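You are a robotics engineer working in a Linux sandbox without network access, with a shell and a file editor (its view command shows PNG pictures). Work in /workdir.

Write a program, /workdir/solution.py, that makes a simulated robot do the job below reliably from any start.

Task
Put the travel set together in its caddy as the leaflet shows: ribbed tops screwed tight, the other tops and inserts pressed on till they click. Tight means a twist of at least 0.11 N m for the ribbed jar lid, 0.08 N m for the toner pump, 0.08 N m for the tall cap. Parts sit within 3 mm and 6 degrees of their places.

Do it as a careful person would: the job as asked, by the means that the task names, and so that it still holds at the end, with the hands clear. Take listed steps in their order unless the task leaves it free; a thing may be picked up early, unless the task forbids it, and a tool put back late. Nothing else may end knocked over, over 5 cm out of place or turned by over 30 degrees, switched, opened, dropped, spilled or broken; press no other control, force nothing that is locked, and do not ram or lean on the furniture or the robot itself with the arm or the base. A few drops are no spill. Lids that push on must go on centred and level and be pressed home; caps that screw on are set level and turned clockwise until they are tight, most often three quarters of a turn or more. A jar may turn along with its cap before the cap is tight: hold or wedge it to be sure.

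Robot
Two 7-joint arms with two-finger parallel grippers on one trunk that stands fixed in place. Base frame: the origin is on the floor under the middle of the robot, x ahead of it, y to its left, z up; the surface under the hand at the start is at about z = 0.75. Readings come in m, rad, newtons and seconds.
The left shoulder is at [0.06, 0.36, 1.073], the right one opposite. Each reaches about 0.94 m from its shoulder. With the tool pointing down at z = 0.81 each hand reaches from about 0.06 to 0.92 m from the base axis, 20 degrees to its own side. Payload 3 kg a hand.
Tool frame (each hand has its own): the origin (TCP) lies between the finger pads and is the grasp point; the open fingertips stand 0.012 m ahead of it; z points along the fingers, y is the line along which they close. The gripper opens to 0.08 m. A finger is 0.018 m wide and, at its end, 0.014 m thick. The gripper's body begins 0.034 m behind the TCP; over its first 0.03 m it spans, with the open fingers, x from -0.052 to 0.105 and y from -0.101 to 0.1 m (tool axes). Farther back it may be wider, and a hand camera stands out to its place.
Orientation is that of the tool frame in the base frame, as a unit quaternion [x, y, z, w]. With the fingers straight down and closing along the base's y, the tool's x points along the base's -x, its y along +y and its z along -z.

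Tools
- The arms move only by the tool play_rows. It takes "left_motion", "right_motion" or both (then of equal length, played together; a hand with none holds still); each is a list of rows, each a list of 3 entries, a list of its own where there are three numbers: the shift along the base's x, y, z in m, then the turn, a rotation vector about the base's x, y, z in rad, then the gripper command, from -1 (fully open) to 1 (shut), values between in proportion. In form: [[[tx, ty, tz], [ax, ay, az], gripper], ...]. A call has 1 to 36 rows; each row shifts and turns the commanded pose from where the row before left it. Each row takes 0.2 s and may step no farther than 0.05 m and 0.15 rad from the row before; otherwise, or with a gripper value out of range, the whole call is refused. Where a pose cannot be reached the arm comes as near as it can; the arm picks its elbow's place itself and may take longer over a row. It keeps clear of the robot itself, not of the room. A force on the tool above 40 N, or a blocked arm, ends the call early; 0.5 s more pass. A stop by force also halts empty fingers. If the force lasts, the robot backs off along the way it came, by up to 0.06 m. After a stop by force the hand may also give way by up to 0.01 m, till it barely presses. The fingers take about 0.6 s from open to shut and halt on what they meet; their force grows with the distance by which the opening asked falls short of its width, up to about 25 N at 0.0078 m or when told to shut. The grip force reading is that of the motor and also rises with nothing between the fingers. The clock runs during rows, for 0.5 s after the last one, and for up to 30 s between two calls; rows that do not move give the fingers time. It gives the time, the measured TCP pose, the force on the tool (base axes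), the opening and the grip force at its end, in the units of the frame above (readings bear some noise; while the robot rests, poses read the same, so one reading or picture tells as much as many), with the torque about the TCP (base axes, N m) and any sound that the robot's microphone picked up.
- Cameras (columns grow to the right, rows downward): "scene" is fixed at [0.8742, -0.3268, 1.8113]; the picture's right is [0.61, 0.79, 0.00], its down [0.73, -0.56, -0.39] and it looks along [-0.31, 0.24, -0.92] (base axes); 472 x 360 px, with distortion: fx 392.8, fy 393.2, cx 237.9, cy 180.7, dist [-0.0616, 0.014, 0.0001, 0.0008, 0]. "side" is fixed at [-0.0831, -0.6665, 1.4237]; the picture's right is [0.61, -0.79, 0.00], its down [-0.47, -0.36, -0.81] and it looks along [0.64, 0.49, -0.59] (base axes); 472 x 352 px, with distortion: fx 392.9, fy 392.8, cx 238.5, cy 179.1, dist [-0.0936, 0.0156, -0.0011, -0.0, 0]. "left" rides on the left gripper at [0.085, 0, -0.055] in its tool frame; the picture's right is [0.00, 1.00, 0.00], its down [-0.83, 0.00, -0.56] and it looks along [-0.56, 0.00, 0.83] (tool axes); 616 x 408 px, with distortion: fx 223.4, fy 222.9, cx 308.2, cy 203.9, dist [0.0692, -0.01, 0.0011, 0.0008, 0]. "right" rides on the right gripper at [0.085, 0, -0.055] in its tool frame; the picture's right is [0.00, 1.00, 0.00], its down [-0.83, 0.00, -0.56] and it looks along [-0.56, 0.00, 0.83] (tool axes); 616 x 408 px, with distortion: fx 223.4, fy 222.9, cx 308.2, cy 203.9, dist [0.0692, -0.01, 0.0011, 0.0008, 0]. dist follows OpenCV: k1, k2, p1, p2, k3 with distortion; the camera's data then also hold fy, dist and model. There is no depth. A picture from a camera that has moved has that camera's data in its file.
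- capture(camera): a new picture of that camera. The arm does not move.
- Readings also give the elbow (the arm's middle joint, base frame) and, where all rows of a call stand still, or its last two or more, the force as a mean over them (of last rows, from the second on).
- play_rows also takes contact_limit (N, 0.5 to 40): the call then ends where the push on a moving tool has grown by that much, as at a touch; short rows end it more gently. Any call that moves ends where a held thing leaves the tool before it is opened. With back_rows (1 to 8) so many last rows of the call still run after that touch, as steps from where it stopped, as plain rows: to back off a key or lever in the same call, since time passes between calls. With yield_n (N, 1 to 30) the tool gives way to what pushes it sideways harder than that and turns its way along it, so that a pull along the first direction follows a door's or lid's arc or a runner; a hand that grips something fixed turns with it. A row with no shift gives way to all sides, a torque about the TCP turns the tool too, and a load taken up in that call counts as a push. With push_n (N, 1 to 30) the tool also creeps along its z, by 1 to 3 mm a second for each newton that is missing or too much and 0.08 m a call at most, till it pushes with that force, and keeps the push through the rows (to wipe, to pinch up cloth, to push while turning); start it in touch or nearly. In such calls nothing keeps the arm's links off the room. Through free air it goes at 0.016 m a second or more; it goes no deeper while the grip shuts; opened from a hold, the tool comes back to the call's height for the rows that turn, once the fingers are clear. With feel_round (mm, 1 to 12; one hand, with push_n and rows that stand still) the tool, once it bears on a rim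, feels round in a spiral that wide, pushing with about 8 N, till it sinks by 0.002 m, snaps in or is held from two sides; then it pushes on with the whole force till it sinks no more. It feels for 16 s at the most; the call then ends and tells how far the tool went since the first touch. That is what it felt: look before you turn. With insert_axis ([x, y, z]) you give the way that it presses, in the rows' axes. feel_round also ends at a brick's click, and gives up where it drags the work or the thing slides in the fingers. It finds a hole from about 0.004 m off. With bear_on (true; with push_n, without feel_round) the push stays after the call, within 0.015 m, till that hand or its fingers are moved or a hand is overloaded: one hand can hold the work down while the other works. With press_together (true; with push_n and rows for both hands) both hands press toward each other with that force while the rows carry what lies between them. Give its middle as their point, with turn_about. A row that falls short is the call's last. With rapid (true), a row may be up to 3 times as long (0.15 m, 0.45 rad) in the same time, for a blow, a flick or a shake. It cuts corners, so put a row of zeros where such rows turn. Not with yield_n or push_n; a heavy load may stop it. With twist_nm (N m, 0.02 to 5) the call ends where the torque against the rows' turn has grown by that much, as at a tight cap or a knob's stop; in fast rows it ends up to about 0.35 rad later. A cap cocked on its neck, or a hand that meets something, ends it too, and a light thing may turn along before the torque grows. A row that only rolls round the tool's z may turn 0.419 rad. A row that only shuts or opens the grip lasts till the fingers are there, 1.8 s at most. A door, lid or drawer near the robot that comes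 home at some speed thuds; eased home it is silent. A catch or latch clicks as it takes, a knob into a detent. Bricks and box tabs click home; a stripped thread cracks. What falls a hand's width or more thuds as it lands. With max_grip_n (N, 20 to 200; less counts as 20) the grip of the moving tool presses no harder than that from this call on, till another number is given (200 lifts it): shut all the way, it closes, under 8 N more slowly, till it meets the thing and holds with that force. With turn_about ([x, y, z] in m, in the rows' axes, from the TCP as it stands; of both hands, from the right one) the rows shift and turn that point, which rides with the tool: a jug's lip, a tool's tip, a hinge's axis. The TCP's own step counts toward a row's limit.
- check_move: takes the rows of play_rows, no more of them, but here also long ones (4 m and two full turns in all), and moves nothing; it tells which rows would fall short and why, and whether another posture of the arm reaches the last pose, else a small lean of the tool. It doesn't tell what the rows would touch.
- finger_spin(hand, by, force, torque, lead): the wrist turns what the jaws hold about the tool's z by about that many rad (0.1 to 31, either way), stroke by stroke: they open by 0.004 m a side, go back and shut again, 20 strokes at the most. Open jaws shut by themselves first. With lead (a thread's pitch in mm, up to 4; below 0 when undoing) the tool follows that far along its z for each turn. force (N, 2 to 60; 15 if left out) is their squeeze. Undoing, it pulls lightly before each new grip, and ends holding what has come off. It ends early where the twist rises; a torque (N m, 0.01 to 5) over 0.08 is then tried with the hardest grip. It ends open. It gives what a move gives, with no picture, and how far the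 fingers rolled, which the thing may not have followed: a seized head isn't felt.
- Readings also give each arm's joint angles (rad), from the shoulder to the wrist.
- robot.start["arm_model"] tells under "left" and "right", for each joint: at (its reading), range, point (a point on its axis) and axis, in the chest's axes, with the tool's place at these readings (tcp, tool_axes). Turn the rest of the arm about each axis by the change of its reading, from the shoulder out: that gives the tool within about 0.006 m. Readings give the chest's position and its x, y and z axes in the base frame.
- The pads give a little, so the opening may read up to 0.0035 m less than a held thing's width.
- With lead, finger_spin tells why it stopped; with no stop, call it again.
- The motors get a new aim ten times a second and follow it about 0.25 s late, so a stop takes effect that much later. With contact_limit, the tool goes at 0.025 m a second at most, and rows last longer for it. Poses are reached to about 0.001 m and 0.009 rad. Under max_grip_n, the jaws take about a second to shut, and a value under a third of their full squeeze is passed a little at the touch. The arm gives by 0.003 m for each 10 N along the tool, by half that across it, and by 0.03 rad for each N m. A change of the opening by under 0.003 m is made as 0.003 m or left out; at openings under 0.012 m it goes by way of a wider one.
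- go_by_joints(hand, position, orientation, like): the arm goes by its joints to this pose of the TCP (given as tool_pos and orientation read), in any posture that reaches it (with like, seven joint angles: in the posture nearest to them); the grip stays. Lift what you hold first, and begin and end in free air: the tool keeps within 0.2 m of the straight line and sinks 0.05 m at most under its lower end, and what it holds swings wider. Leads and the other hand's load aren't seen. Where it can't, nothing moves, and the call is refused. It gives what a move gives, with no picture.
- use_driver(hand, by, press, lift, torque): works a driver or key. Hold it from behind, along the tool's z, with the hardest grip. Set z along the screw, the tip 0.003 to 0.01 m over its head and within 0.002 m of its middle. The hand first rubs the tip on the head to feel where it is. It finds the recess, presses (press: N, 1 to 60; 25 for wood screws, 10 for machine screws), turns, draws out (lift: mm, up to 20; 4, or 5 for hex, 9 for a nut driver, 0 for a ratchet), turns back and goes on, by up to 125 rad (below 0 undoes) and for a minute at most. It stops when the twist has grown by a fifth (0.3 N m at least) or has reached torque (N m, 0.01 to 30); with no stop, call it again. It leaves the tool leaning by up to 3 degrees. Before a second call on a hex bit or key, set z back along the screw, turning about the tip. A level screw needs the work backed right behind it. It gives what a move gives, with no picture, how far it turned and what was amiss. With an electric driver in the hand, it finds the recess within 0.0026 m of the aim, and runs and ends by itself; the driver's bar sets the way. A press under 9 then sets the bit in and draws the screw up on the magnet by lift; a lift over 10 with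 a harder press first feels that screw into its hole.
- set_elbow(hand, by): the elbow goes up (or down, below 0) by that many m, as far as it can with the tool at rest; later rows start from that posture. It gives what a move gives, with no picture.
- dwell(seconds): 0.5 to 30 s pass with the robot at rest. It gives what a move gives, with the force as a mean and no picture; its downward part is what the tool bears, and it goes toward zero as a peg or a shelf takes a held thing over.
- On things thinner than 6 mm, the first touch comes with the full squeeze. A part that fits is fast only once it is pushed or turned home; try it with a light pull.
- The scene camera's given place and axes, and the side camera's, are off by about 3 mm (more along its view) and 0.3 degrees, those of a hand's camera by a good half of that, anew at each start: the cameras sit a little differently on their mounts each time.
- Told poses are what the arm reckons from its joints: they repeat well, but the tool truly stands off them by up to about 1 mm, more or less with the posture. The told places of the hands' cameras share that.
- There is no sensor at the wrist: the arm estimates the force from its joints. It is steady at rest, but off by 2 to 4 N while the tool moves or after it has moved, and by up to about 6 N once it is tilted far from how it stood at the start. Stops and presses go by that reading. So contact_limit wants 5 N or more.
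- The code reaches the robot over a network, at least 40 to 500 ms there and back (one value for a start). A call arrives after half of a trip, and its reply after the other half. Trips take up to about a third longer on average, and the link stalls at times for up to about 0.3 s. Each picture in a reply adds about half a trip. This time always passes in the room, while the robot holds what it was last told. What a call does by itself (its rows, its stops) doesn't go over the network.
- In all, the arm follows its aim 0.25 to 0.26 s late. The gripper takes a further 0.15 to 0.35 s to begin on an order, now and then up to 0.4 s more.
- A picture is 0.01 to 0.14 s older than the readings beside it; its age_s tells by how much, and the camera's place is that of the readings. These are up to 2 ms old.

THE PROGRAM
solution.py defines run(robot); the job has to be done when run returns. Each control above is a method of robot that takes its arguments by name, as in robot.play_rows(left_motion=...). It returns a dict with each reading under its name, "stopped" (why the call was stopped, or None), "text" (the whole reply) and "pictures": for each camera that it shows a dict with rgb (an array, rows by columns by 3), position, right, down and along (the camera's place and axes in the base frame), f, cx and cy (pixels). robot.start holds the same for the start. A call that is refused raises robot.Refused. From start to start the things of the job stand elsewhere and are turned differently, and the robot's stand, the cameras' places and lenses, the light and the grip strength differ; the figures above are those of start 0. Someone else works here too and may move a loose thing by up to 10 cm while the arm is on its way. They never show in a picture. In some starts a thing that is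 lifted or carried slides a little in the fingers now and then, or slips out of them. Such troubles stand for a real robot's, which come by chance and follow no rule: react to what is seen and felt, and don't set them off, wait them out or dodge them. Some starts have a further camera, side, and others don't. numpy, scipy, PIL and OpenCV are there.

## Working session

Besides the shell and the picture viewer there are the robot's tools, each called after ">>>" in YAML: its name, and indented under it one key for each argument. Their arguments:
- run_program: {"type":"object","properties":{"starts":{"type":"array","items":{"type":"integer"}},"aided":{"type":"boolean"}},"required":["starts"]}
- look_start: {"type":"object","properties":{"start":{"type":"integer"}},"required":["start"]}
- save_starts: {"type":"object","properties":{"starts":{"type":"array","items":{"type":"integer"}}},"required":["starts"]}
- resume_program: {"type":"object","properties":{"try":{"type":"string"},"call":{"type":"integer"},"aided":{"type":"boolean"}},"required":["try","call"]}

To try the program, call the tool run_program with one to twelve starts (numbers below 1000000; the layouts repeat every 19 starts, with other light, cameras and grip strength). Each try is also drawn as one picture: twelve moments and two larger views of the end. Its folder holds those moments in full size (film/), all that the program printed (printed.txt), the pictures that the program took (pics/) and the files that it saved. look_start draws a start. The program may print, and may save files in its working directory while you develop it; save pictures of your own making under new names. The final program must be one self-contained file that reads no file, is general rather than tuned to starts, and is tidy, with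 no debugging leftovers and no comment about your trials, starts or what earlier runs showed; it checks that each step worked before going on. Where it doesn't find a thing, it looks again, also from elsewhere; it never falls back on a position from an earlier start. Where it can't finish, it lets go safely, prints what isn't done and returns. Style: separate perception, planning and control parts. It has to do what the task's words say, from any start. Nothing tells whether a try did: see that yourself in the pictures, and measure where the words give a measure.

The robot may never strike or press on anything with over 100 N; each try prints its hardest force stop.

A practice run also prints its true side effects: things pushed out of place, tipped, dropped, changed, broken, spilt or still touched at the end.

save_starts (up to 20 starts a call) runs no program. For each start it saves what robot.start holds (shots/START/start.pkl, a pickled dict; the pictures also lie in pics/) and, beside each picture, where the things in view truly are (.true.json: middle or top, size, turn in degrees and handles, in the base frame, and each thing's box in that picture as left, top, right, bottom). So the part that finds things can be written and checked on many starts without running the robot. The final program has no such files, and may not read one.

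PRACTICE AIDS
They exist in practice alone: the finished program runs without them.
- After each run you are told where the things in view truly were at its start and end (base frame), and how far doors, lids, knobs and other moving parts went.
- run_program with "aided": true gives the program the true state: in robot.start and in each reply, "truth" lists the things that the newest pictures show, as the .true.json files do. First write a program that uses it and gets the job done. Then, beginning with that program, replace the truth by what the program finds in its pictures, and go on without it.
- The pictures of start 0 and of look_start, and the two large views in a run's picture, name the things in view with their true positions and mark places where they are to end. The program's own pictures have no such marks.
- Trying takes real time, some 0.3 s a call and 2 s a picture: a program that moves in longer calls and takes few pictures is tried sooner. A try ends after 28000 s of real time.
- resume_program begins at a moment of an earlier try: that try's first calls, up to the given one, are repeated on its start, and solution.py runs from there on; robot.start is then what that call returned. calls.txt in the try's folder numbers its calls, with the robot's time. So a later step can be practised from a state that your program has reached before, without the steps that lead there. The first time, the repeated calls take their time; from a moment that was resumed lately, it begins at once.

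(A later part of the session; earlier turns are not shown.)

```bash
cd /workdir; ls; wc -l src/*.py z_dev.py
```

```text
b2.tmpl
base.py
calib1.py
data.py
det_all.sh
dev.py
e1.py
e10.py
e11.py
e2.py
e3.py
e4.py
e5.py
e6.py
e7.py
e8.py
e9.py
ed.py
good.py
lib.py
lib_truth.py
logv.py
mk.sh
mock_all.sh
pics
plan_all.sh
runs
shape_fit.py
shots
solution.py
src
start0
t.py
t2.py
t_bare.py
t_col0.py
t_col1.py
t_colfit.py
t_colplot.py
t_det.py
t_diag.py
t_map.py
t_mock.py
t_over.py
t_pad.py
t_plan.py
t_shape.py
t_show.py
t_val.py
tmp
up.py
xp.py
z_dev.py
   126 src/a_geometry.py
   186 src/b1_shapes.py
    71 src/b2_parts.py
    11 src/b3_gripper.py
    27 src/b4_colours.py
    59 src/b5_job.py
   103 src/c1_camera.py
   126 src/c2_fit.py
   180 src/c3_search.py
   171 src/c4_find.py
   112 src/c5_scene.py
   117 src/c6_observer.py
   114 src/d1_kinematics.py
   409 src/d2_planner.py
   129 src/e1_arm.py
   379 src/e2_assembler.py
    54 z_dev.py
  2374 total
```

```bash
cd /workdir; cat src/e2_assembler.py
```

```text
OVERVIEWS = {"right": [(0.34, -0.32), (0.5, -0.25)], "left": [(0.34, 0.24), (0.5, 0.15)]}
ROUND_A_MAT = [(-0.1, 0.13), (0.07, 0.1), (0.07, -0.1), (-0.1, -0.1), (-0.06, -0.26)]
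ROUND_A_SPOT = [(-0.09, 0.08), (0.05, 0.0), (-0.09, -0.08)]
RIGHT_MAT_PARTS = {"roller ball", "talc shaker", "brush handle", "tall cap", "sifter", "brush head", "talc cap", "wide cover"}
ATTEMPTS = 14
STROKES = 40


class Assembler:
    """Does the job part by part, with one arm at work and the other parked."""

    def __init__(self, robot):
        chest = pose(np.array(robot.start["chest axes"]).T, robot.start["chest position"])
        self.arms = {hand: Arm(robot, hand) for hand in HANDS}
        self.scene = Scene()
        self.observer = Observer(self.scene)
        self.planner = Planner(self.scene, {hand: Kinematics(robot.start["arm_model"][hand], chest) for hand in HANDS})

    # Getting about

    def go(self, arm, goal, bound_for=None):
        """Takes a hand to a pose, over the things on the table, in a posture that suits the pose it is bound for."""
        route = self.planner.route(arm.hand, arm.posture, arm.aim, goal, arm.boxes, bound_for)
        if route is None:
            raise Setback(f"there is no way for the {arm.hand} hand")
        arm.parked = False
        if arm.move(*route.first) and route.posture is not None:
            self.swing(arm, route.posture, route.then[0])
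            arm.move(*route.then)
        if arm.stopped or np.linalg.norm(arm.tool[:3, 3] - goal[:3, 3]) > 10 * MM:
            raise Setback(f"the {arm.hand} hand did not get through")

    def swing(self, arm, posture, goal, splits=2):
        """Goes by the joints, in several parts if the robot finds no way for the whole."""
        if arm.swing(goal, posture):
            return
        if not splits:
            raise Setback(f"the {arm.hand} arm cannot change its posture")
        halfway = (arm.posture + posture) / 2
        self.swing(arm, halfway, self.planner.kinematics[arm.hand].tools(halfway)[0], splits - 1)
        self.swing(arm, posture, goal, splits - 1)

    def park(self, arm):
        if not arm.parked:
            self.go(arm, PARKED[arm.hand])
            arm.parked = True

    def use(self, hand):
        """The arm of that hand, once the other one is out of its way."""
        self.park(self.arms[HANDS[hand == "left"]])
        return self.arms[hand]

    def nearest_first(self, place):
        return sorted(HANDS, key=lambda hand: np.linalg.norm(self.planner.kinematics[hand].points[0] - place))

    # Looking

    def look_from(self, arm, goal, bound_for=None):
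        self.go(arm, goal, bound_for)
        return arm.look()

    def look_around(self, arm, centre, places):
        """Pictures from above the places, which are given from a centre, outward being the hand's own side."""
        views, centre = [], np.array([*centre[:2], TABLE])
        for ahead, outward in places:
            offset = np.array([ahead, outward if arm.hand == "left" else -outward, 0])
            goal = self.planner.viewpoint(arm.hand, arm.posture, centre + offset + 0.24 * UP, centre + offset * [0, 0.7, 0])
            if goal is not None:
                views.append(self.look_from(arm, goal))
        return views

    def inspect(self, arm, tool, hover, target, opening):
        """On the way to a tool pose, two pictures of a target: from aside, and from the hover pose with that opening."""
        aside = self.planner.second_view(arm.hand, hover, target, np.vstack([arm.boxes, hull(opening)]), tool)
        first = self.look_from(arm, aside, tool)
        arm.opening = opening
        views = [first, self.look_from(arm, hover, tool)]
        self.observer.check_neighbours(views)
        return views

    def overview(self):
        """Finds the fixtures roughly, from high above, and returns each hand's pictures."""
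        views = {hand: [] for hand in HANDS}
        for attempt in range(2):
            for hand, places in OVERVIEWS.items():
                arm, axes = self.use(hand), pointing_down(0, 10 * DEG)
                views[hand].append(self.look_from(arm, pose(axes, np.array([*places[attempt], 1.17]) - axes @ CAMERA_MOUNT[:3, 3])))
                arm.calibrate(views[hand])
            if self.observer.find_fixtures(views["left"] + views["right"]):
                return views
        raise Setback("the caddy, the mats or the leaflet are not to be seen")

    def survey(self):
        """Finds everything on the table. Each part is looked for round its usual mat first."""
        views = self.overview()
        for hand in HANDS:
            views[hand] += self.look_around(self.use(hand), self.scene.poses[f"{hand} mat"][:3, 3], ROUND_A_MAT)
            self.arms[hand].calibrate(views[hand])
        self.observer.find_fixtures(views["left"] + views["right"])
        for hand, mat in zip(HANDS, self.scene.mats):
            names = [name for name in STEPS if (name in RIGHT_MAT_PARTS) == (hand == "right")]
            self.observer.find_parts(names, views[hand], mat[:3, 3], 0.25)

    def search(self, name):
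        """Looks for a missing part: first where it was last seen, then over both mats."""
        place = self.scene.missing[name]
        near, far = self.nearest_first(place)
        rounds = [(near, place, ROUND_A_SPOT, 0.2), *((hand, self.scene.poses[f"{hand} mat"][:3, 3], ROUND_A_MAT, 0.35) for hand in (near, far))]
        for hand, centre, places, reach in rounds:
            views = self.look_around(self.use(hand), centre, places)
            if views:
                self.observer.check_neighbours(views)
                self.observer.find_parts(list(self.scene.missing), views, centre, reach)
            if name in self.scene.poses:
                return
        del self.scene.missing[name]

    def look_into(self, name):
        """Looks at a lying cap from both ends to see which of them is open."""
        T = self.scene.poses[name]
        heart, axis = apply(T, SHAPES[name].heart), level(heading(T[:3, 2]))
        arm, views = self.use(self.nearest_first(heart)[0]), []
        for way in (-1, 1):
            goal = self.planner.viewpoint(arm.hand, arm.posture, heart + way * 0.11 * axis + 0.14 * UP, heart)
            if goal is not None:
                views.append(self.look_from(arm, goal))
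        if views and self.observer.confirm(name, views):
            self.observer.orient(name, views)

    # Picking and placing

    def pick(self, plan):
        """Takes a part up as planned, if a close look shows it where it was thought to be."""
        arm, name, shape = self.use(plan.hand), plan.name, SHAPES[plan.name]
        expected, opening = self.scene.poses[name], self.planner.opening(name, plan.tool, plan.grip.width)
        views = self.inspect(arm, plan.tool, backed_off(plan.tool, standoff(name)), apply(expected, shape.heart), opening)
        if not self.observer.confirm(name, views) or self.scene.missing:
            raise Setback(f"the {', '.join(self.scene.missing)} has been moved")
        motion = self.scene.poses[name] @ inverse(expected)
        tool = motion @ plan.tool
        if apart(shape, self.scene.poses[name], expected) > 12 * MM or not self.planner.still_fits(name, tool, opening):
            raise Setback(f"the {name} is not quite where it seemed to be")
        arm.move(backed_off(tool, standoff(name)), tool, contact_limit=TOUCH + 1)
        grip = plan.grip.displaced(inverse(arm.tool) @ tool)
        if np.linalg.norm(arm.tool[:3, 3] - tool[:3, 3]) > 3 * MM or not arm.hold(name, grip):
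            self.planner.failed.append(tool)
            arm.set_opening(opening)
            arm.move(backed_off(tool, standoff(name)))
            raise Setback(f"the fingers did not get hold of the {name}")
        lift = self.planner.lift(name, self.scene.poses[name])
        del self.scene.poses[name]
        arm.move(raised(arm.aim, lift), step=0.015)
        return arm

    def release_pose(self, arm, goals):
        tool = self.planner.release(arm.hand, arm.posture, arm.load, arm.grip, goals)
        if tool is None:
            raise Setback(f"the {arm.load} cannot be brought to its place as it is held")
        return tool

    def check_grip(self, arm, views):
        arm.grip = Grip(self.observer.grip_seen(arm.load, arm.grip.pose, views), arm.grip.width)

    def leave(self, arm, name, T):
        """Lets go of a part, which then has that pose, and draws the hand back."""
        arm.ease()
        arm.let_go()
        self.scene.put(name, T)
        arm.move(backed_off(arm.aim, standoff(name)), step=0.025)

    def set_down(self, arm, goals):
        """Stands or lays the held part on the table."""
        name, tool = arm.load, self.release_pose(arm, goals)
        T = tool @ arm.grip.pose
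        self.check_grip(arm, [self.look_from(arm, raised(tool, 0.03), tool)])
        tool = shifted(tool, T[:3, 3] - (tool @ arm.grip.pose)[:3, 3])
        arm.move(raised(tool, 8 * MM), contact_limit=TOUCH)
        if not arm.stopped:
            arm.move(raised(tool, -MM), step=1.5 * MM, contact_limit=TOUCH)
        if tilt_of(T) < 30 * DEG:
            T = upright(T)
            T[2, 3] = floor_under(T[:3, 3], self.scene.mats)
        self.leave(arm, name, T)

    def find_socket(self, arm, kind):
        """Hovers over the socket of the held part, measures both, and returns the tool pose that seats the part."""
        name, shape = arm.load, SHAPES[arm.load]
        for _ in range(3):
            tool, depth = self.release_pose(arm, self.planner.socket(name, kind)), self.scene.depth(name, kind)
            expected = tool @ arm.grip.pose
            views = self.inspect(arm, tool, raised(tool, depth + 0.02), expected[:3, 3] + depth * UP, 0.0)
            self.check_grip(arm, views)
            if self.observer.follow_socket(name, kind, views):
                return aligned(shape, self.scene.socket(name, kind), expected) @ inverse(arm.grip.pose)
            views = self.look_around(arm, expected[:3, 3], ROUND_A_SPOT)
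            if views and kind != "stand":
                self.observer.find_caddy(views)
        raise Setback(f"the place for the {name} is not to be seen")

    def insert(self, arm, kind):
        """Lowers the held part into its socket until it rests there, on its catch or on its thread."""
        name, step = arm.load, STEPS[arm.load]
        travel, drops_in = (step.travel, step.fit == "loose") if kind == "seat" else (8 * MM, True)
        for _ in range(3):
            tool, depth = self.find_socket(arm, kind), self.scene.depth(name, kind)
            arm.move(raised(tool, depth + 0.02), raised(tool, depth + 5 * MM), step=0.015)
            arm.clicked = False
            arm.move(raised(tool, travel - (MM if drops_in else 3 * MM)), step=(2.5 if depth > 0.03 else 1.5) * MM, contact_limit=TOUCH)
            short = arm.tool[2, 3] - tool[2, 3] - travel
            if arm.clicked or short < max(2 * MM, 0.35 * (depth - travel) * drops_in):
                return
            arm.move(raised(arm.aim, depth + 0.015 - short), step=0.015)
        raise Setback(f"the {name} does not go in")

    # Making fast

    def click_on(self, arm, name):
        """Presses a part home, first in the grip and then with the shut fingertips, and tells whether it clicked."""
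        for force in (12, 19):
            if not arm.clicked:
                arm.press(force, MM)
        seat = self.scene.seat(name)
        self.leave(arm, name, seat)
        if not arm.clicked:
            arm.set_opening(0.0)
            tips = apply(seat, [0, 0, SHAPES[name].height + STEPS[name].travel]) + 12 * MM * UP
            arm.move(pose(pointing_down(heading(-arm.tool[:3, 0])), tips + 6 * MM * UP), step=0.02)
            for force, gap in ((25, 8 * MM), (34, 3 * MM)):
                if not arm.clicked:
                    arm.press(force, gap)
            arm.move(raised(arm.aim, 0.035))

    def regrip(self, arm, name, foot, back):
        """Opens the fingers round a seated cap whose foot is at that place, turns them back and grips it again."""
        arm.ease()
        arm.let_go()
        turned = arm.twist(back, foot, 0.14)
        arm.move(pose(pointing_down(heading(-arm.aim[:3, 0])), foot + STEPS[name].hold * UP))
        if not arm.hold(name, standing_grips(name, True)[0]):
            raise Setback(f"the fingers lost the {name}")
        return turned

    def screw_on(self, arm, name):
        """Turns a cap clockwise, stroke by stroke, while pushing it down, until it stops twice running.

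        The push keeps the caddy from turning along, and a round bottle until its thread is at its end."""
        step, seat = STEPS[name], self.scene.seat(name)
        thread, firm = 2 * np.pi * step.turns, 10 if SHAPES[step.onto].square else 16
        ahead, behind = self.planner.turning_range(arm.hand, arm.posture, arm.tool, name)
        turned, stops = 0.0, 0
        for _ in range(STROKES):
            if stops == 2 or turned > thread + 110 * DEG:
                break
            running = thread - 40 * DEG - turned
            if ahead < 15 * DEG:
                foot = seat[:3, 3] + step.travel * max(1 - turned / thread, 0) * UP
                back = self.regrip(arm, name, foot, min(behind, max(running, 0) + 160 * DEG))
                ahead, behind = ahead + back, behind - back
            if running > 10 * DEG and not stops:
                done = -arm.twist(-min(ahead, running), seat[:3, 3], 0.14, push_n=5, twist_nm=0.2)
            else:
                done = -arm.twist(-min(ahead, 75 * DEG), seat[:3, 3], 0.07, push_n=firm, twist_nm=0.2)
            stops = (stops * (done < 25 * DEG) + 1) if arm.stopped else 0
            turned, ahead, behind = turned + done, ahead - done, behind + done
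        self.leave(arm, name, seat)

    def square_up(self, arm, name):
        """Turns a square bottle back to the middle of its well's play, by its cap."""
        bottle = STEPS[name].onto
        askew = wrapped(heading(self.scene.poses[bottle][:3, 0]) - heading(self.scene.poses["caddy"][:3, 0]), np.pi / 2)
        if abs(askew) < 2 * DEG:
            return False
        seat = self.scene.seat(name)
        tool = pose(pointing_down(heading(-arm.tool[:3, 0])), apply(seat, [0, 0, STEPS[name].hold]))
        arm.move(backed_off(tool, standoff(name)), tool, contact_limit=TOUCH + 1)
        if arm.hold(name, standing_grips(name, True)[0]):
            arm.twist(-askew, seat[:3, 3], 0.03)
        self.leave(arm, name, seat)
        return True

    def check_seated(self, arm, name):
        """Looks whether a part sits on its seat. If it does not, it counts as loose again."""
        shape, hover = SHAPES[name], arm.aim
        views = [arm.look()]
        for _ in range(2):
            self.observer.follow_socket(name, "seat", views)
            T, seat = self.observer.seen_seated(name, views), self.scene.seat(name)
            if T is not None and apart(shape, T, seat) < 2.5 * MM:
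                self.scene.put(name, T if STEPS[name].onto == "caddy" else seat)
                return True
            views.append(self.look_from(arm, self.planner.second_view(arm.hand, hover, seat[:3, 3], arm.boxes)))
            self.go(arm, hover)
        if T is None:
            self.scene.lose(name, seat[:3, 3])
        else:
            self.scene.put(name, T)
        return False

    # The job

    def carry_out(self, plan):
        """Moves one part as planned."""
        name, kind, step = plan.name, plan.goals.kind, STEPS[plan.name]
        arm = self.pick(plan)
        if kind == "floor":
            return self.set_down(arm, plan.goals)
        self.insert(arm, kind)
        if kind != "seat" or step.fit == "loose":
            self.leave(arm, name, self.scene.socket(name, kind))
        elif step.fit == "click":
            self.click_on(arm, name)
        else:
            self.screw_on(arm, name)
        if kind == "seat" and (step.fit == "click" and arm.clicked or self.check_seated(arm, name)):
            self.scene.placed.append(name)
            for _ in range(3 * (step.fit == "screw" and SHAPES[step.onto].square)):
                if not self.square_up(arm, name):
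                    break
                self.observer.follow_socket(name, "seat", [arm.look()])

    def recover(self, setback):
        """Frees the hands after a setback."""
        for arm in self.arms.values():
            if arm.load and isinstance(setback, Slip):
                self.scene.lose(arm.load, arm.tool[:3, 3])
                arm.let_go()
            elif arm.load:
                self.put_aside(arm)

    def put_aside(self, arm):
        name = arm.load
        for goals in self.planner.rests(name):
            if goals.kind == "floor" and self.planner.release(arm.hand, arm.posture, name, arm.grip, goals) is not None:
                return self.set_down(arm, goals)
            if goals.kind == "stand":
                self.insert(arm, "stand")
                return self.leave(arm, name, self.scene.socket(name, "stand"))

    def place(self, name):
        """Works on a part until it is in place, or there is nothing left to try."""
        setback = None
        for _ in range(ATTEMPTS):
            try:
                self.recover(setback)
                setback = None
                if name in self.scene.placed:
                    return
                while self.scene.missing:
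                    self.search(next(iter(self.scene.missing)))
                plan = name in self.scene.poses and self.planner.next_move(name)
                if not plan:
                    return
                if SHAPES[plan.name].bore and lies(self.scene.poses[plan.name]) and plan.name not in self.scene.oriented:
                    self.look_into(plan.name)
                else:
                    self.carry_out(plan)
            except Setback as trouble:
                print(f"Setback: {trouble}.")
                setback = trouble

    def work(self):
        self.survey()
        for name, step in STEPS.items():
            if step.onto == "caddy" or step.onto in self.scene.placed:
                self.place(name)


def run(robot):
    assembler = Assembler(robot)
    try:
        assembler.work()
        for arm in assembler.arms.values():
            assembler.park(arm)
    except Setback as setback:
        print(f"Stopped: {setback}.")
    left_over = [name for name in STEPS if name not in assembler.scene.placed]
    print(f"Not done: {', '.join(left_over)}." if left_over else "The travel set is complete.")
```

```bash
cd /workdir; cat src/a_geometry.py src/b1_shapes.py src/b3_gripper.py src/b5_job.py
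```

```text
"""Puts the travel set together in its caddy.

The file has five parts: geometry, the models of the parts, perception, planning and control.
Poses are 4 x 4 matrices in the base frame. A part's origin is the middle of its foot and its z axis points to its top.
"""
import copy
import itertools
from dataclasses import dataclass, field
from functools import cache, cached_property

import cv2
import numpy as np
from scipy.spatial import cKDTree
from scipy.spatial.transform import Rotation

cv2.setNumThreads(1)

# ======================================================================================================================
# Geometry
# ======================================================================================================================

MM = 1e-3
DEG = np.pi / 180
UP = np.array([0.0, 0.0, 1.0])
HANDS = ("left", "right")


def unit(v):
    v = np.asarray(v, float)
    return v / np.maximum(np.linalg.norm(v, axis=-1, keepdims=True), 1e-12)


def turn(rotvec):
    return Rotation.from_rotvec(rotvec).as_matrix()


def rotvec_of(R):
    return Rotation.from_matrix(R).as_rotvec()


def pose(R=None, p=(0, 0, 0)):
    T = np.eye(4)
    if R is not None:
        T[:3, :3] = R
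    T[:3, 3] = p
    return T


def inverse(T):
    return pose(T[:3, :3].T, -T[:3, :3].T @ T[:3, 3])


def apply(T, points):
    return np.asarray(points, float) @ T[:3, :3].T + T[:3, 3]


def shifted(T, by):
    return pose(T[:3, :3], T[:3, 3] + by)


def raised(T, by):
    return shifted(T, by * UP)


def backed_off(T, by):
    return shifted(T, -by * T[:3, 2])


def spun(T, count):
    """The pose turned about its own z axis in so many even steps."""
    return np.array([T @ pose(turn(angle * UP)) for angle in np.arange(count) * 2 * np.pi / count])


def turned_about(T, rotvec, pivot):
    R = turn(rotvec)
    return pose(R @ T[:3, :3], R @ (T[:3, 3] - pivot) + pivot)


def swing(a, b):
    """The smallest rotation vector that takes direction a to direction b."""
    axis = np.cross(a, b)
    if np.linalg.norm(axis) < 1e-9 and np.dot(a, b) < 0:
        return np.pi * unit(np.cross(a, [0.3, 0.5, 0.8]))
    return unit(axis) * np.arctan2(np.linalg.norm(axis), np.dot(a, b))


def angle_between(a, b):
    return float(np.arccos(np.clip(np.dot(unit(a), unit(b)), -1, 1)))


def turn_between(A, B):
    return float(np.linalg.norm(rotvec_of(B[:3, :3] @ A[:3, :3].T)))


def differ(A, B):
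    return np.abs(A - B).max() > 1e-4


def heading(v):
    return float(np.arctan2(v[1], v[0]))


def level(angle):
    return np.array([np.cos(angle), np.sin(angle), 0.0])


def wrapped(angle, period=2 * np.pi):
    return (angle + period / 2) % period - period / 2


def pointing_down(yaw=0.0, lean=0.0):
    """Tool axes with the fingers down. At yaw 0 the camera looks away from the robot; lean lowers its gaze."""
    return turn(yaw * UP) @ turn([0, lean, 0]) @ np.diag([-1.0, 1.0, -1.0])


def blend(A, B, t):
    """The pose a fraction t of the way from A to B."""
    return pose(turn(t * rotvec_of(B[:3, :3] @ A[:3, :3].T)) @ A[:3, :3], A[:3, 3] + t * (B[:3, 3] - A[:3, 3]))


def box_distance(points, low, high):
    """Signed distance of points to an axis-parallel box."""
    d = np.maximum(low - points, points - high)
    return np.linalg.norm(np.maximum(d, 0), axis=-1) + np.minimum(d.max(-1), 0)


# ======================================================================================================================
# Models of the parts
# ======================================================================================================================


class Lathe:
    """A profile of (radius, height) in mm, swept round the z axis, or round a rectangular core for a square body.

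    The profile runs from the underside up the outside to the top. A hollow lathe only lends its rims as edges.
    """

    CELL = 0.25 * MM
    BORDER = 6 * MM

    def __init__(self, profile, core=(0, 0), centre=(0, 0), hollow=False):
        self.profile = np.array(profile, float) * MM
        self.core, self.centre, self.hollow = np.array(core) * MM, np.array(centre) * MM, hollow
        steps = np.diff(self.profile, axis=0)
        self.lengths = np.linalg.norm(steps, axis=1)
        self.normals = unit(np.c_[steps[:, 1], -steps[:, 0]])
        self.radius = self.profile[:, 0].max()
        self._field = None

    def perimeter(self, radius, spacing):
        """Points on the core and outward directions, about evenly spaced round a section of that radius."""
        count = max(3, int(round(np.pi / 2 * radius / spacing)))
        bases, ways = [], []
        for quarter in range(4):
            angles = (quarter + (np.arange(count) + 0.5) / count) * np.pi / 2
            arc = np.c_[np.cos(angles), np.sin(angles)]
            corner, following = self.core * np.sign(arc[0]), self.core * np.sign([-arc[0, 1], arc[0, 0]])
            flat = int(round(np.linalg.norm(following - corner) / spacing))
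            bases += [np.tile(corner, (count, 1)), corner + np.outer((np.arange(flat) + 0.5) / max(flat, 1), following - corner)]
            ways += [arc, np.tile(level((quarter + 1) * np.pi / 2)[:2], (flat, 1))]
        return np.vstack(bases) + self.centre, np.vstack(ways)

    def distance(self, points):
        """Signed distance of points to the solid."""
        low = self.profile[:, 1].min() - self.BORDER
        if self._field is None:
            r, z = np.meshgrid(np.arange(0, self.radius + self.BORDER, self.CELL),
                               np.arange(low, self.profile[:, 1].max() + self.BORDER, self.CELL), indexing="ij")
            outline = (np.vstack([self.profile, self.profile[::-1] * [-1, 1]]) / MM).astype(np.float32)
            inside = [cv2.pointPolygonTest(outline, (a, b), True) for a, b in zip(r.ravel() / MM, z.ravel() / MM)]
            self._field = -MM * np.array(inside, np.float32).reshape(r.shape)
        x = np.maximum(np.abs(points[..., 0] - self.centre[0]) - self.core[0], 0)
        y = np.maximum(np.abs(points[..., 1] - self.centre[1]) - self.core[1], 0)
        i, j = np.sqrt(x * x + y * y) / self.CELL, (points[..., 2] - low) / self.CELL
        ci, cj = np.minimum(i, self._field.shape[0] - 1), np.clip(j, 0, self._field.shape[1] - 1)
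        return self._field[(ci + 0.5).astype(int), (cj + 0.5).astype(int)] + np.hypot(i - ci, j - cj) * self.CELL

    def surface(self, spacing):
        """Points on the surface, their normals and the area that each stands for."""
        points, normals, areas = [], [], []
        for a, b, normal, length in zip(self.profile[:-1], self.profile[1:], self.normals, self.lengths):
            rows = max(1, int(round(length / spacing)))
            for r, z in a + np.outer((np.arange(rows) + 0.5) / rows, b - a):
                bases, ways = self.perimeter(r, spacing)
                points.append(np.c_[bases + r * ways, np.full(len(ways), z)])
                normals.append(np.c_[normal[0] * ways, np.full(len(ways), normal[1])])
                areas.append(np.full(len(ways), (2 * np.pi * r + 4 * self.core.sum()) * length / rows / len(ways)))
        if self.core.all():
            counts = np.ceil(2 * self.core / spacing).astype(int)
            face = (np.array(list(np.ndindex(*counts))) + 0.5) / counts * 2 * self.core - self.core
            for (_, z), way in ((self.profile[0], -UP), (self.profile[-1], UP)):
                points.append(np.c_[face, np.full(len(face), z)])
                normals.append(np.tile(way, (len(face), 1)))
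                areas.append(np.full(len(face), 4 * self.core.prod() / len(face)))
        return np.vstack(points), np.vstack(normals), np.concatenate(areas)

    def filled(self):
        """The lathe with its bores closed."""
        heights = self.profile[:, 1]
        first, last = np.flatnonzero(heights == heights.min())[-1], heights.argmax()
        wall = [point for point in self.profile[first:last + 1] if point[0] > 0]
        return Lathe(np.array([(0, heights.min()), *wall, (0, heights.max())]) / MM, self.core / MM)

    def lifted(self, by):
        return Lathe((self.profile + [0, by]) / MM, self.core / MM, self.centre / MM, self.hollow)

    def rims(self, spacing):
        """For the points round each corner of the profile: place, tangent, normals of both faces, convex, sharp."""
        rows = []
        for (r, z), before, after in zip(self.profile[1:-1], self.normals[:-1], self.normals[1:]):
            bases, ways = self.perimeter(r, spacing)
            ones = np.ones(len(ways))
            sharp = before @ after < 0.6 or (min(abs(before[1]), abs(after[1])) < 0.2 and before @ after < 0.8)
            rows.append(np.c_[bases + r * ways, z * ones, -ways[:, 1], ways[:, 0], 0 * ones,
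                              before[0] * ways, before[1] * ones, after[0] * ways, after[1] * ones,
                              (before[0] * after[1] > before[1] * after[0]) * ones, sharp * ones])
        return np.vstack(rows)

    def limbs(self, eye, spacing):
        """Place, tangent and normal of points where the sight from the eye grazes the outer wall."""
        rows = []
        for a, b, (out, up), length in zip(self.profile[:-1], self.profile[1:], self.normals, self.lengths):
            if out < 0.1 or self.hollow:
                continue
            count = max(1, int(round(length / spacing)))
            line = a + np.outer((np.arange(count) + 0.5) / count, b - a)
            for side in (-1, 1):
                base, way = self.centre, None
                for _ in range(3 if self.core.any() else 1):
                    sight = eye[:2] - base
                    cosine = (out * a[0] - up * (eye[2] - a[1])) / (out * np.hypot(*sight) + 1e-9)
                    way = level(heading(sight) + side * np.arccos(cosine))[:2] if abs(cosine) < 1 else None
                    if way is None:
                        break
                    base = self.centre + self.core * np.sign(way)
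                if way is not None:
                    rows.append(np.c_[base + line[:, :1] * way, line[:, 1],
                                      np.tile([*(-up * way), out, *(out * way), up], (count, 1))])
        return rows


class Shape:
    """A body made of lathes. Its paint lists materials, each with the height in mm up to which it reaches."""

    def __init__(self, *lathes, paint, spacing=2.5 * MM):
        self.lathes, self.paint, self.spacing = lathes, paint, spacing
        self.solids = [lathe for lathe in lathes if not lathe.hollow]
        self.height = max(lathe.profile[:, 1].max() for lathe in self.solids)
        self.half_width = max(lathe.radius + lathe.core.max() for lathe in self.solids)
        self.radius = max(lathe.radius + np.linalg.norm(lathe.core) for lathe in self.solids)
        self.square = self.solids[0].core.any()
        self.bore = self.solids[0].profile[1, 0] * (self.solids[0].profile[0, 1] > 0)
        self.middle = np.array([0, 0, self.height / 2])
        self.reach = np.hypot(self.radius, self.height / 2)
        self.rims = np.vstack([lathe.rims(spacing) for lathe in lathes])
        self.points, self.normals, self.areas, self.coats = self.skin(1.6 * spacing)
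        self.heart = self.areas @ self.points / self.areas.sum()
        self.cloud = np.vstack([self.rims[self.rims[:, 12] > 0, :3], self.points])

    def skin(self, spacing):
        """Points on the outside, with their normals, the areas that they stand for and their places in the paint."""
        filled = [lathe.filled() for lathe in self.solids]
        points, normals, areas = map(np.concatenate, zip(*(lathe.surface(spacing) for lathe in filled)))
        outer = np.min([lathe.distance(points + 0.8 * MM * normals) for lathe in filled], axis=0) > 0.3 * MM
        coats = np.searchsorted([top for _, top in self.paint[:-1]], points[outer, 2] / MM)
        return points[outer], normals[outer], areas[outer], coats

    @cached_property
    def sparse_skin(self):
        return self.skin(np.sqrt(self.areas.sum() / (150 if self.reach < 0.1 else 500)))

    @cached_property
    def sparse_cloud(self):
        """Points on the outside, close enough together for no finger to fit between them."""
        cell = 4 * MM if self.reach < 0.1 else 9 * MM
        return self.cloud[np.unique(np.round(self.cloud / cell), axis=0, return_index=True)[1]]

    def width(self, height, within):
        """The greatest width near a height."""
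        return 2 * self.cloud[np.abs(self.cloud[:, 2] - height) < within, 1].max(initial=0)

    def distance(self, points):
        return np.min([lathe.distance(points) for lathe in self.solids], axis=0)

    def hides(self, points, eye, margin=-0.2 * MM, step=1.0 * MM, skip=0.8 * MM):
        """Which points the body hides from the eye (all in its own frame)."""
        ways = unit(eye - points)
        along = ((self.middle - points) * ways).sum(1)
        spare = (self.reach + 2 * MM) ** 2 - ((self.middle - points) ** 2).sum(1) + along ** 2
        half = np.sqrt(np.maximum(spare, 0))
        near = np.flatnonzero((spare > 0) & (along + half > skip))
        hidden = np.zeros(len(points), bool)
        if len(near):
            first = np.maximum(along - half, skip)[near, None]
            fractions = np.linspace(0, 1, int(np.clip(1.5 * self.reach / step, 8, 40))) ** 1.5
            reach = first + ((along + half)[near, None] - first) * fractions
            hidden[near] = (self.distance(points[near, None] + reach[..., None] * ways[near, None]) < margin).any(1)
        return hidden

    def edges(self, eye):
        """The edges seen from the eye: places, tangents, outward normals, and which are outlines, not creases."""
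        place, tangent, before, after = (self.rims[:, i:i + 3] for i in (0, 3, 6, 9))
        sight = eye - place
        faces_before, faces_after = (before * sight).sum(1) > 0, (after * sight).sum(1) > 0
        outline = (faces_before != faces_after) & (self.rims[:, 12] > 0)
        crease = (self.rims[:, 13] > 0) & (self.rims[:, 12] > 0) & faces_before & faces_after
        keep = outline | crease
        rows = np.vstack([np.c_[place, tangent, unit(before + after)][keep]]
                         + [limb for lathe in self.lathes for limb in lathe.limbs(eye, self.spacing)])
        is_outline = np.r_[outline[keep], np.ones(len(rows) - keep.sum(), bool)]
        seen = ~self.hides(rows[:, :3], eye)
        return rows[seen, :3], rows[seen, 3:6], rows[seen, 6:], is_outline[seen]


def gripper_boxes(opening):
    """Lower and upper corners of boxes that make up a gripper, in its tool frame; the two fingertips come first."""
    half = opening / MM / 2
    finger = [(-9, half, -7, 9, half + 14, 12), (-10, half + 7, -20, 10, half + 22, -7), (-11, half + 3, -34, 11, half + 27, -20)]
    boxes = [box for x0, y0, z0, x1, y1, z1 in finger for box in ((x0, y0, z0, x1, y1, z1), (x0, -y1, z0, x1, -y0, z1))]
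    boxes += [(-21, -101, -105, 21, 101, -34), (-32, -32, -107, 32, 32, -60), (-52, -17, -80, -21, 17, -43),
              (75, -16, -82, 110, 16, -48), (30, -16, -100, 100, 16, -72), (-44, -44, -160, 44, 44, -107),
              (-28, -90, -150, 28, 0, -110)]
    return np.array(boxes, float).reshape(-1, 2, 3) * MM


@dataclass
class Step:
    """Where a part goes and how it is handled. Lengths are given in mm and kept in m."""

    onto: str  # what it goes into or onto
    fit: str  # "loose", "click" or "screw"
    seat: float  # the height of its foot above the foot of that
    travel: float  # how far above its seat it is let go, or meets its catch or its thread
    width: float  # its width where it is held
    hold: float  # the height of the TCP above its foot when it is held from above
    turns: float = 0.0  # the length of its thread

    def __post_init__(self):
        self.seat, self.travel, self.width, self.hold = np.array([self.seat, self.travel, self.width, self.hold]) * MM


# In the order of the leaflet.
STEPS = {
    "brush handle": Step("caddy", "loose", 6, 0, 23.6, 38),
    "lip balm": Step("caddy", "loose", 6, 0, 19.4, 32),
    "square jar": Step("caddy", "loose", 6, 0, 47.2, 33),
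    "brush head": Step("brush handle", "click", 45.5, 2, 31.8, 15),
    "cream refill": Step("square jar", "loose", 3.5, 4, 32.8, 48),
    "wide cover": Step("brush head", "click", 9, 2, 31.6, 20),
    "balm cap": Step("lip balm", "click", 32.2, 2, 20.4, 19),
    "jar lid": Step("square jar", "screw", 32.3, 3.4, 47.6, 19, 1.25),
    "talc shaker": Step("caddy", "loose", 6, 0, 37.8, 45),
    "roller bottle": Step("caddy", "loose", 6, 0, 34.4, 45),
    "toner bottle": Step("caddy", "loose", 6, 0, 34.8, 60),
    "sifter": Step("talc shaker", "click", 60, 2, 31.8, 20),
    "ball holder": Step("roller bottle", "click", 57, 2, 25.8, 22),
    "toner pump": Step("toner bottle", "screw", 14, 4.5, 27.2, 75, 1.5),
    "talc cap": Step("talc shaker", "click", 58, 2, 37.4, 18),
    "roller ball": Step("ball holder", "loose", 10, 5, 20, 19),
    "pump button": Step("toner pump", "click", 80, 2, 17.6, 16),
    "tall cap": Step("roller bottle", "screw", 56, 3.5, 34.4, 29, 1.25),
    "narrow cover": Step("toner pump", "click", 74.5, 1.5, 26, 20),
}


def carriers(name):
    """The part and those that carry it, down to the one that stands in the caddy."""
    onto = STEPS[name].onto
    return [name] + ([] if onto == "caddy" else carriers(onto))


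@cache
def stacked(names):
    """One shape for parts that have been put together; the first of them stands in the caddy."""
    lifts = [sum(STEPS[part].seat for part in carriers(name)[:-1]) for name in names]
    return Shape(*(lathe.lifted(lift) for name, lift in zip(names, lifts) for lathe in SHAPES[name].lathes),
                 paint=SHAPES[names[0]].paint)


FIXTURES = ("left mat", "right mat", "leaflet", "basket", "caddy", "pump stand")
```

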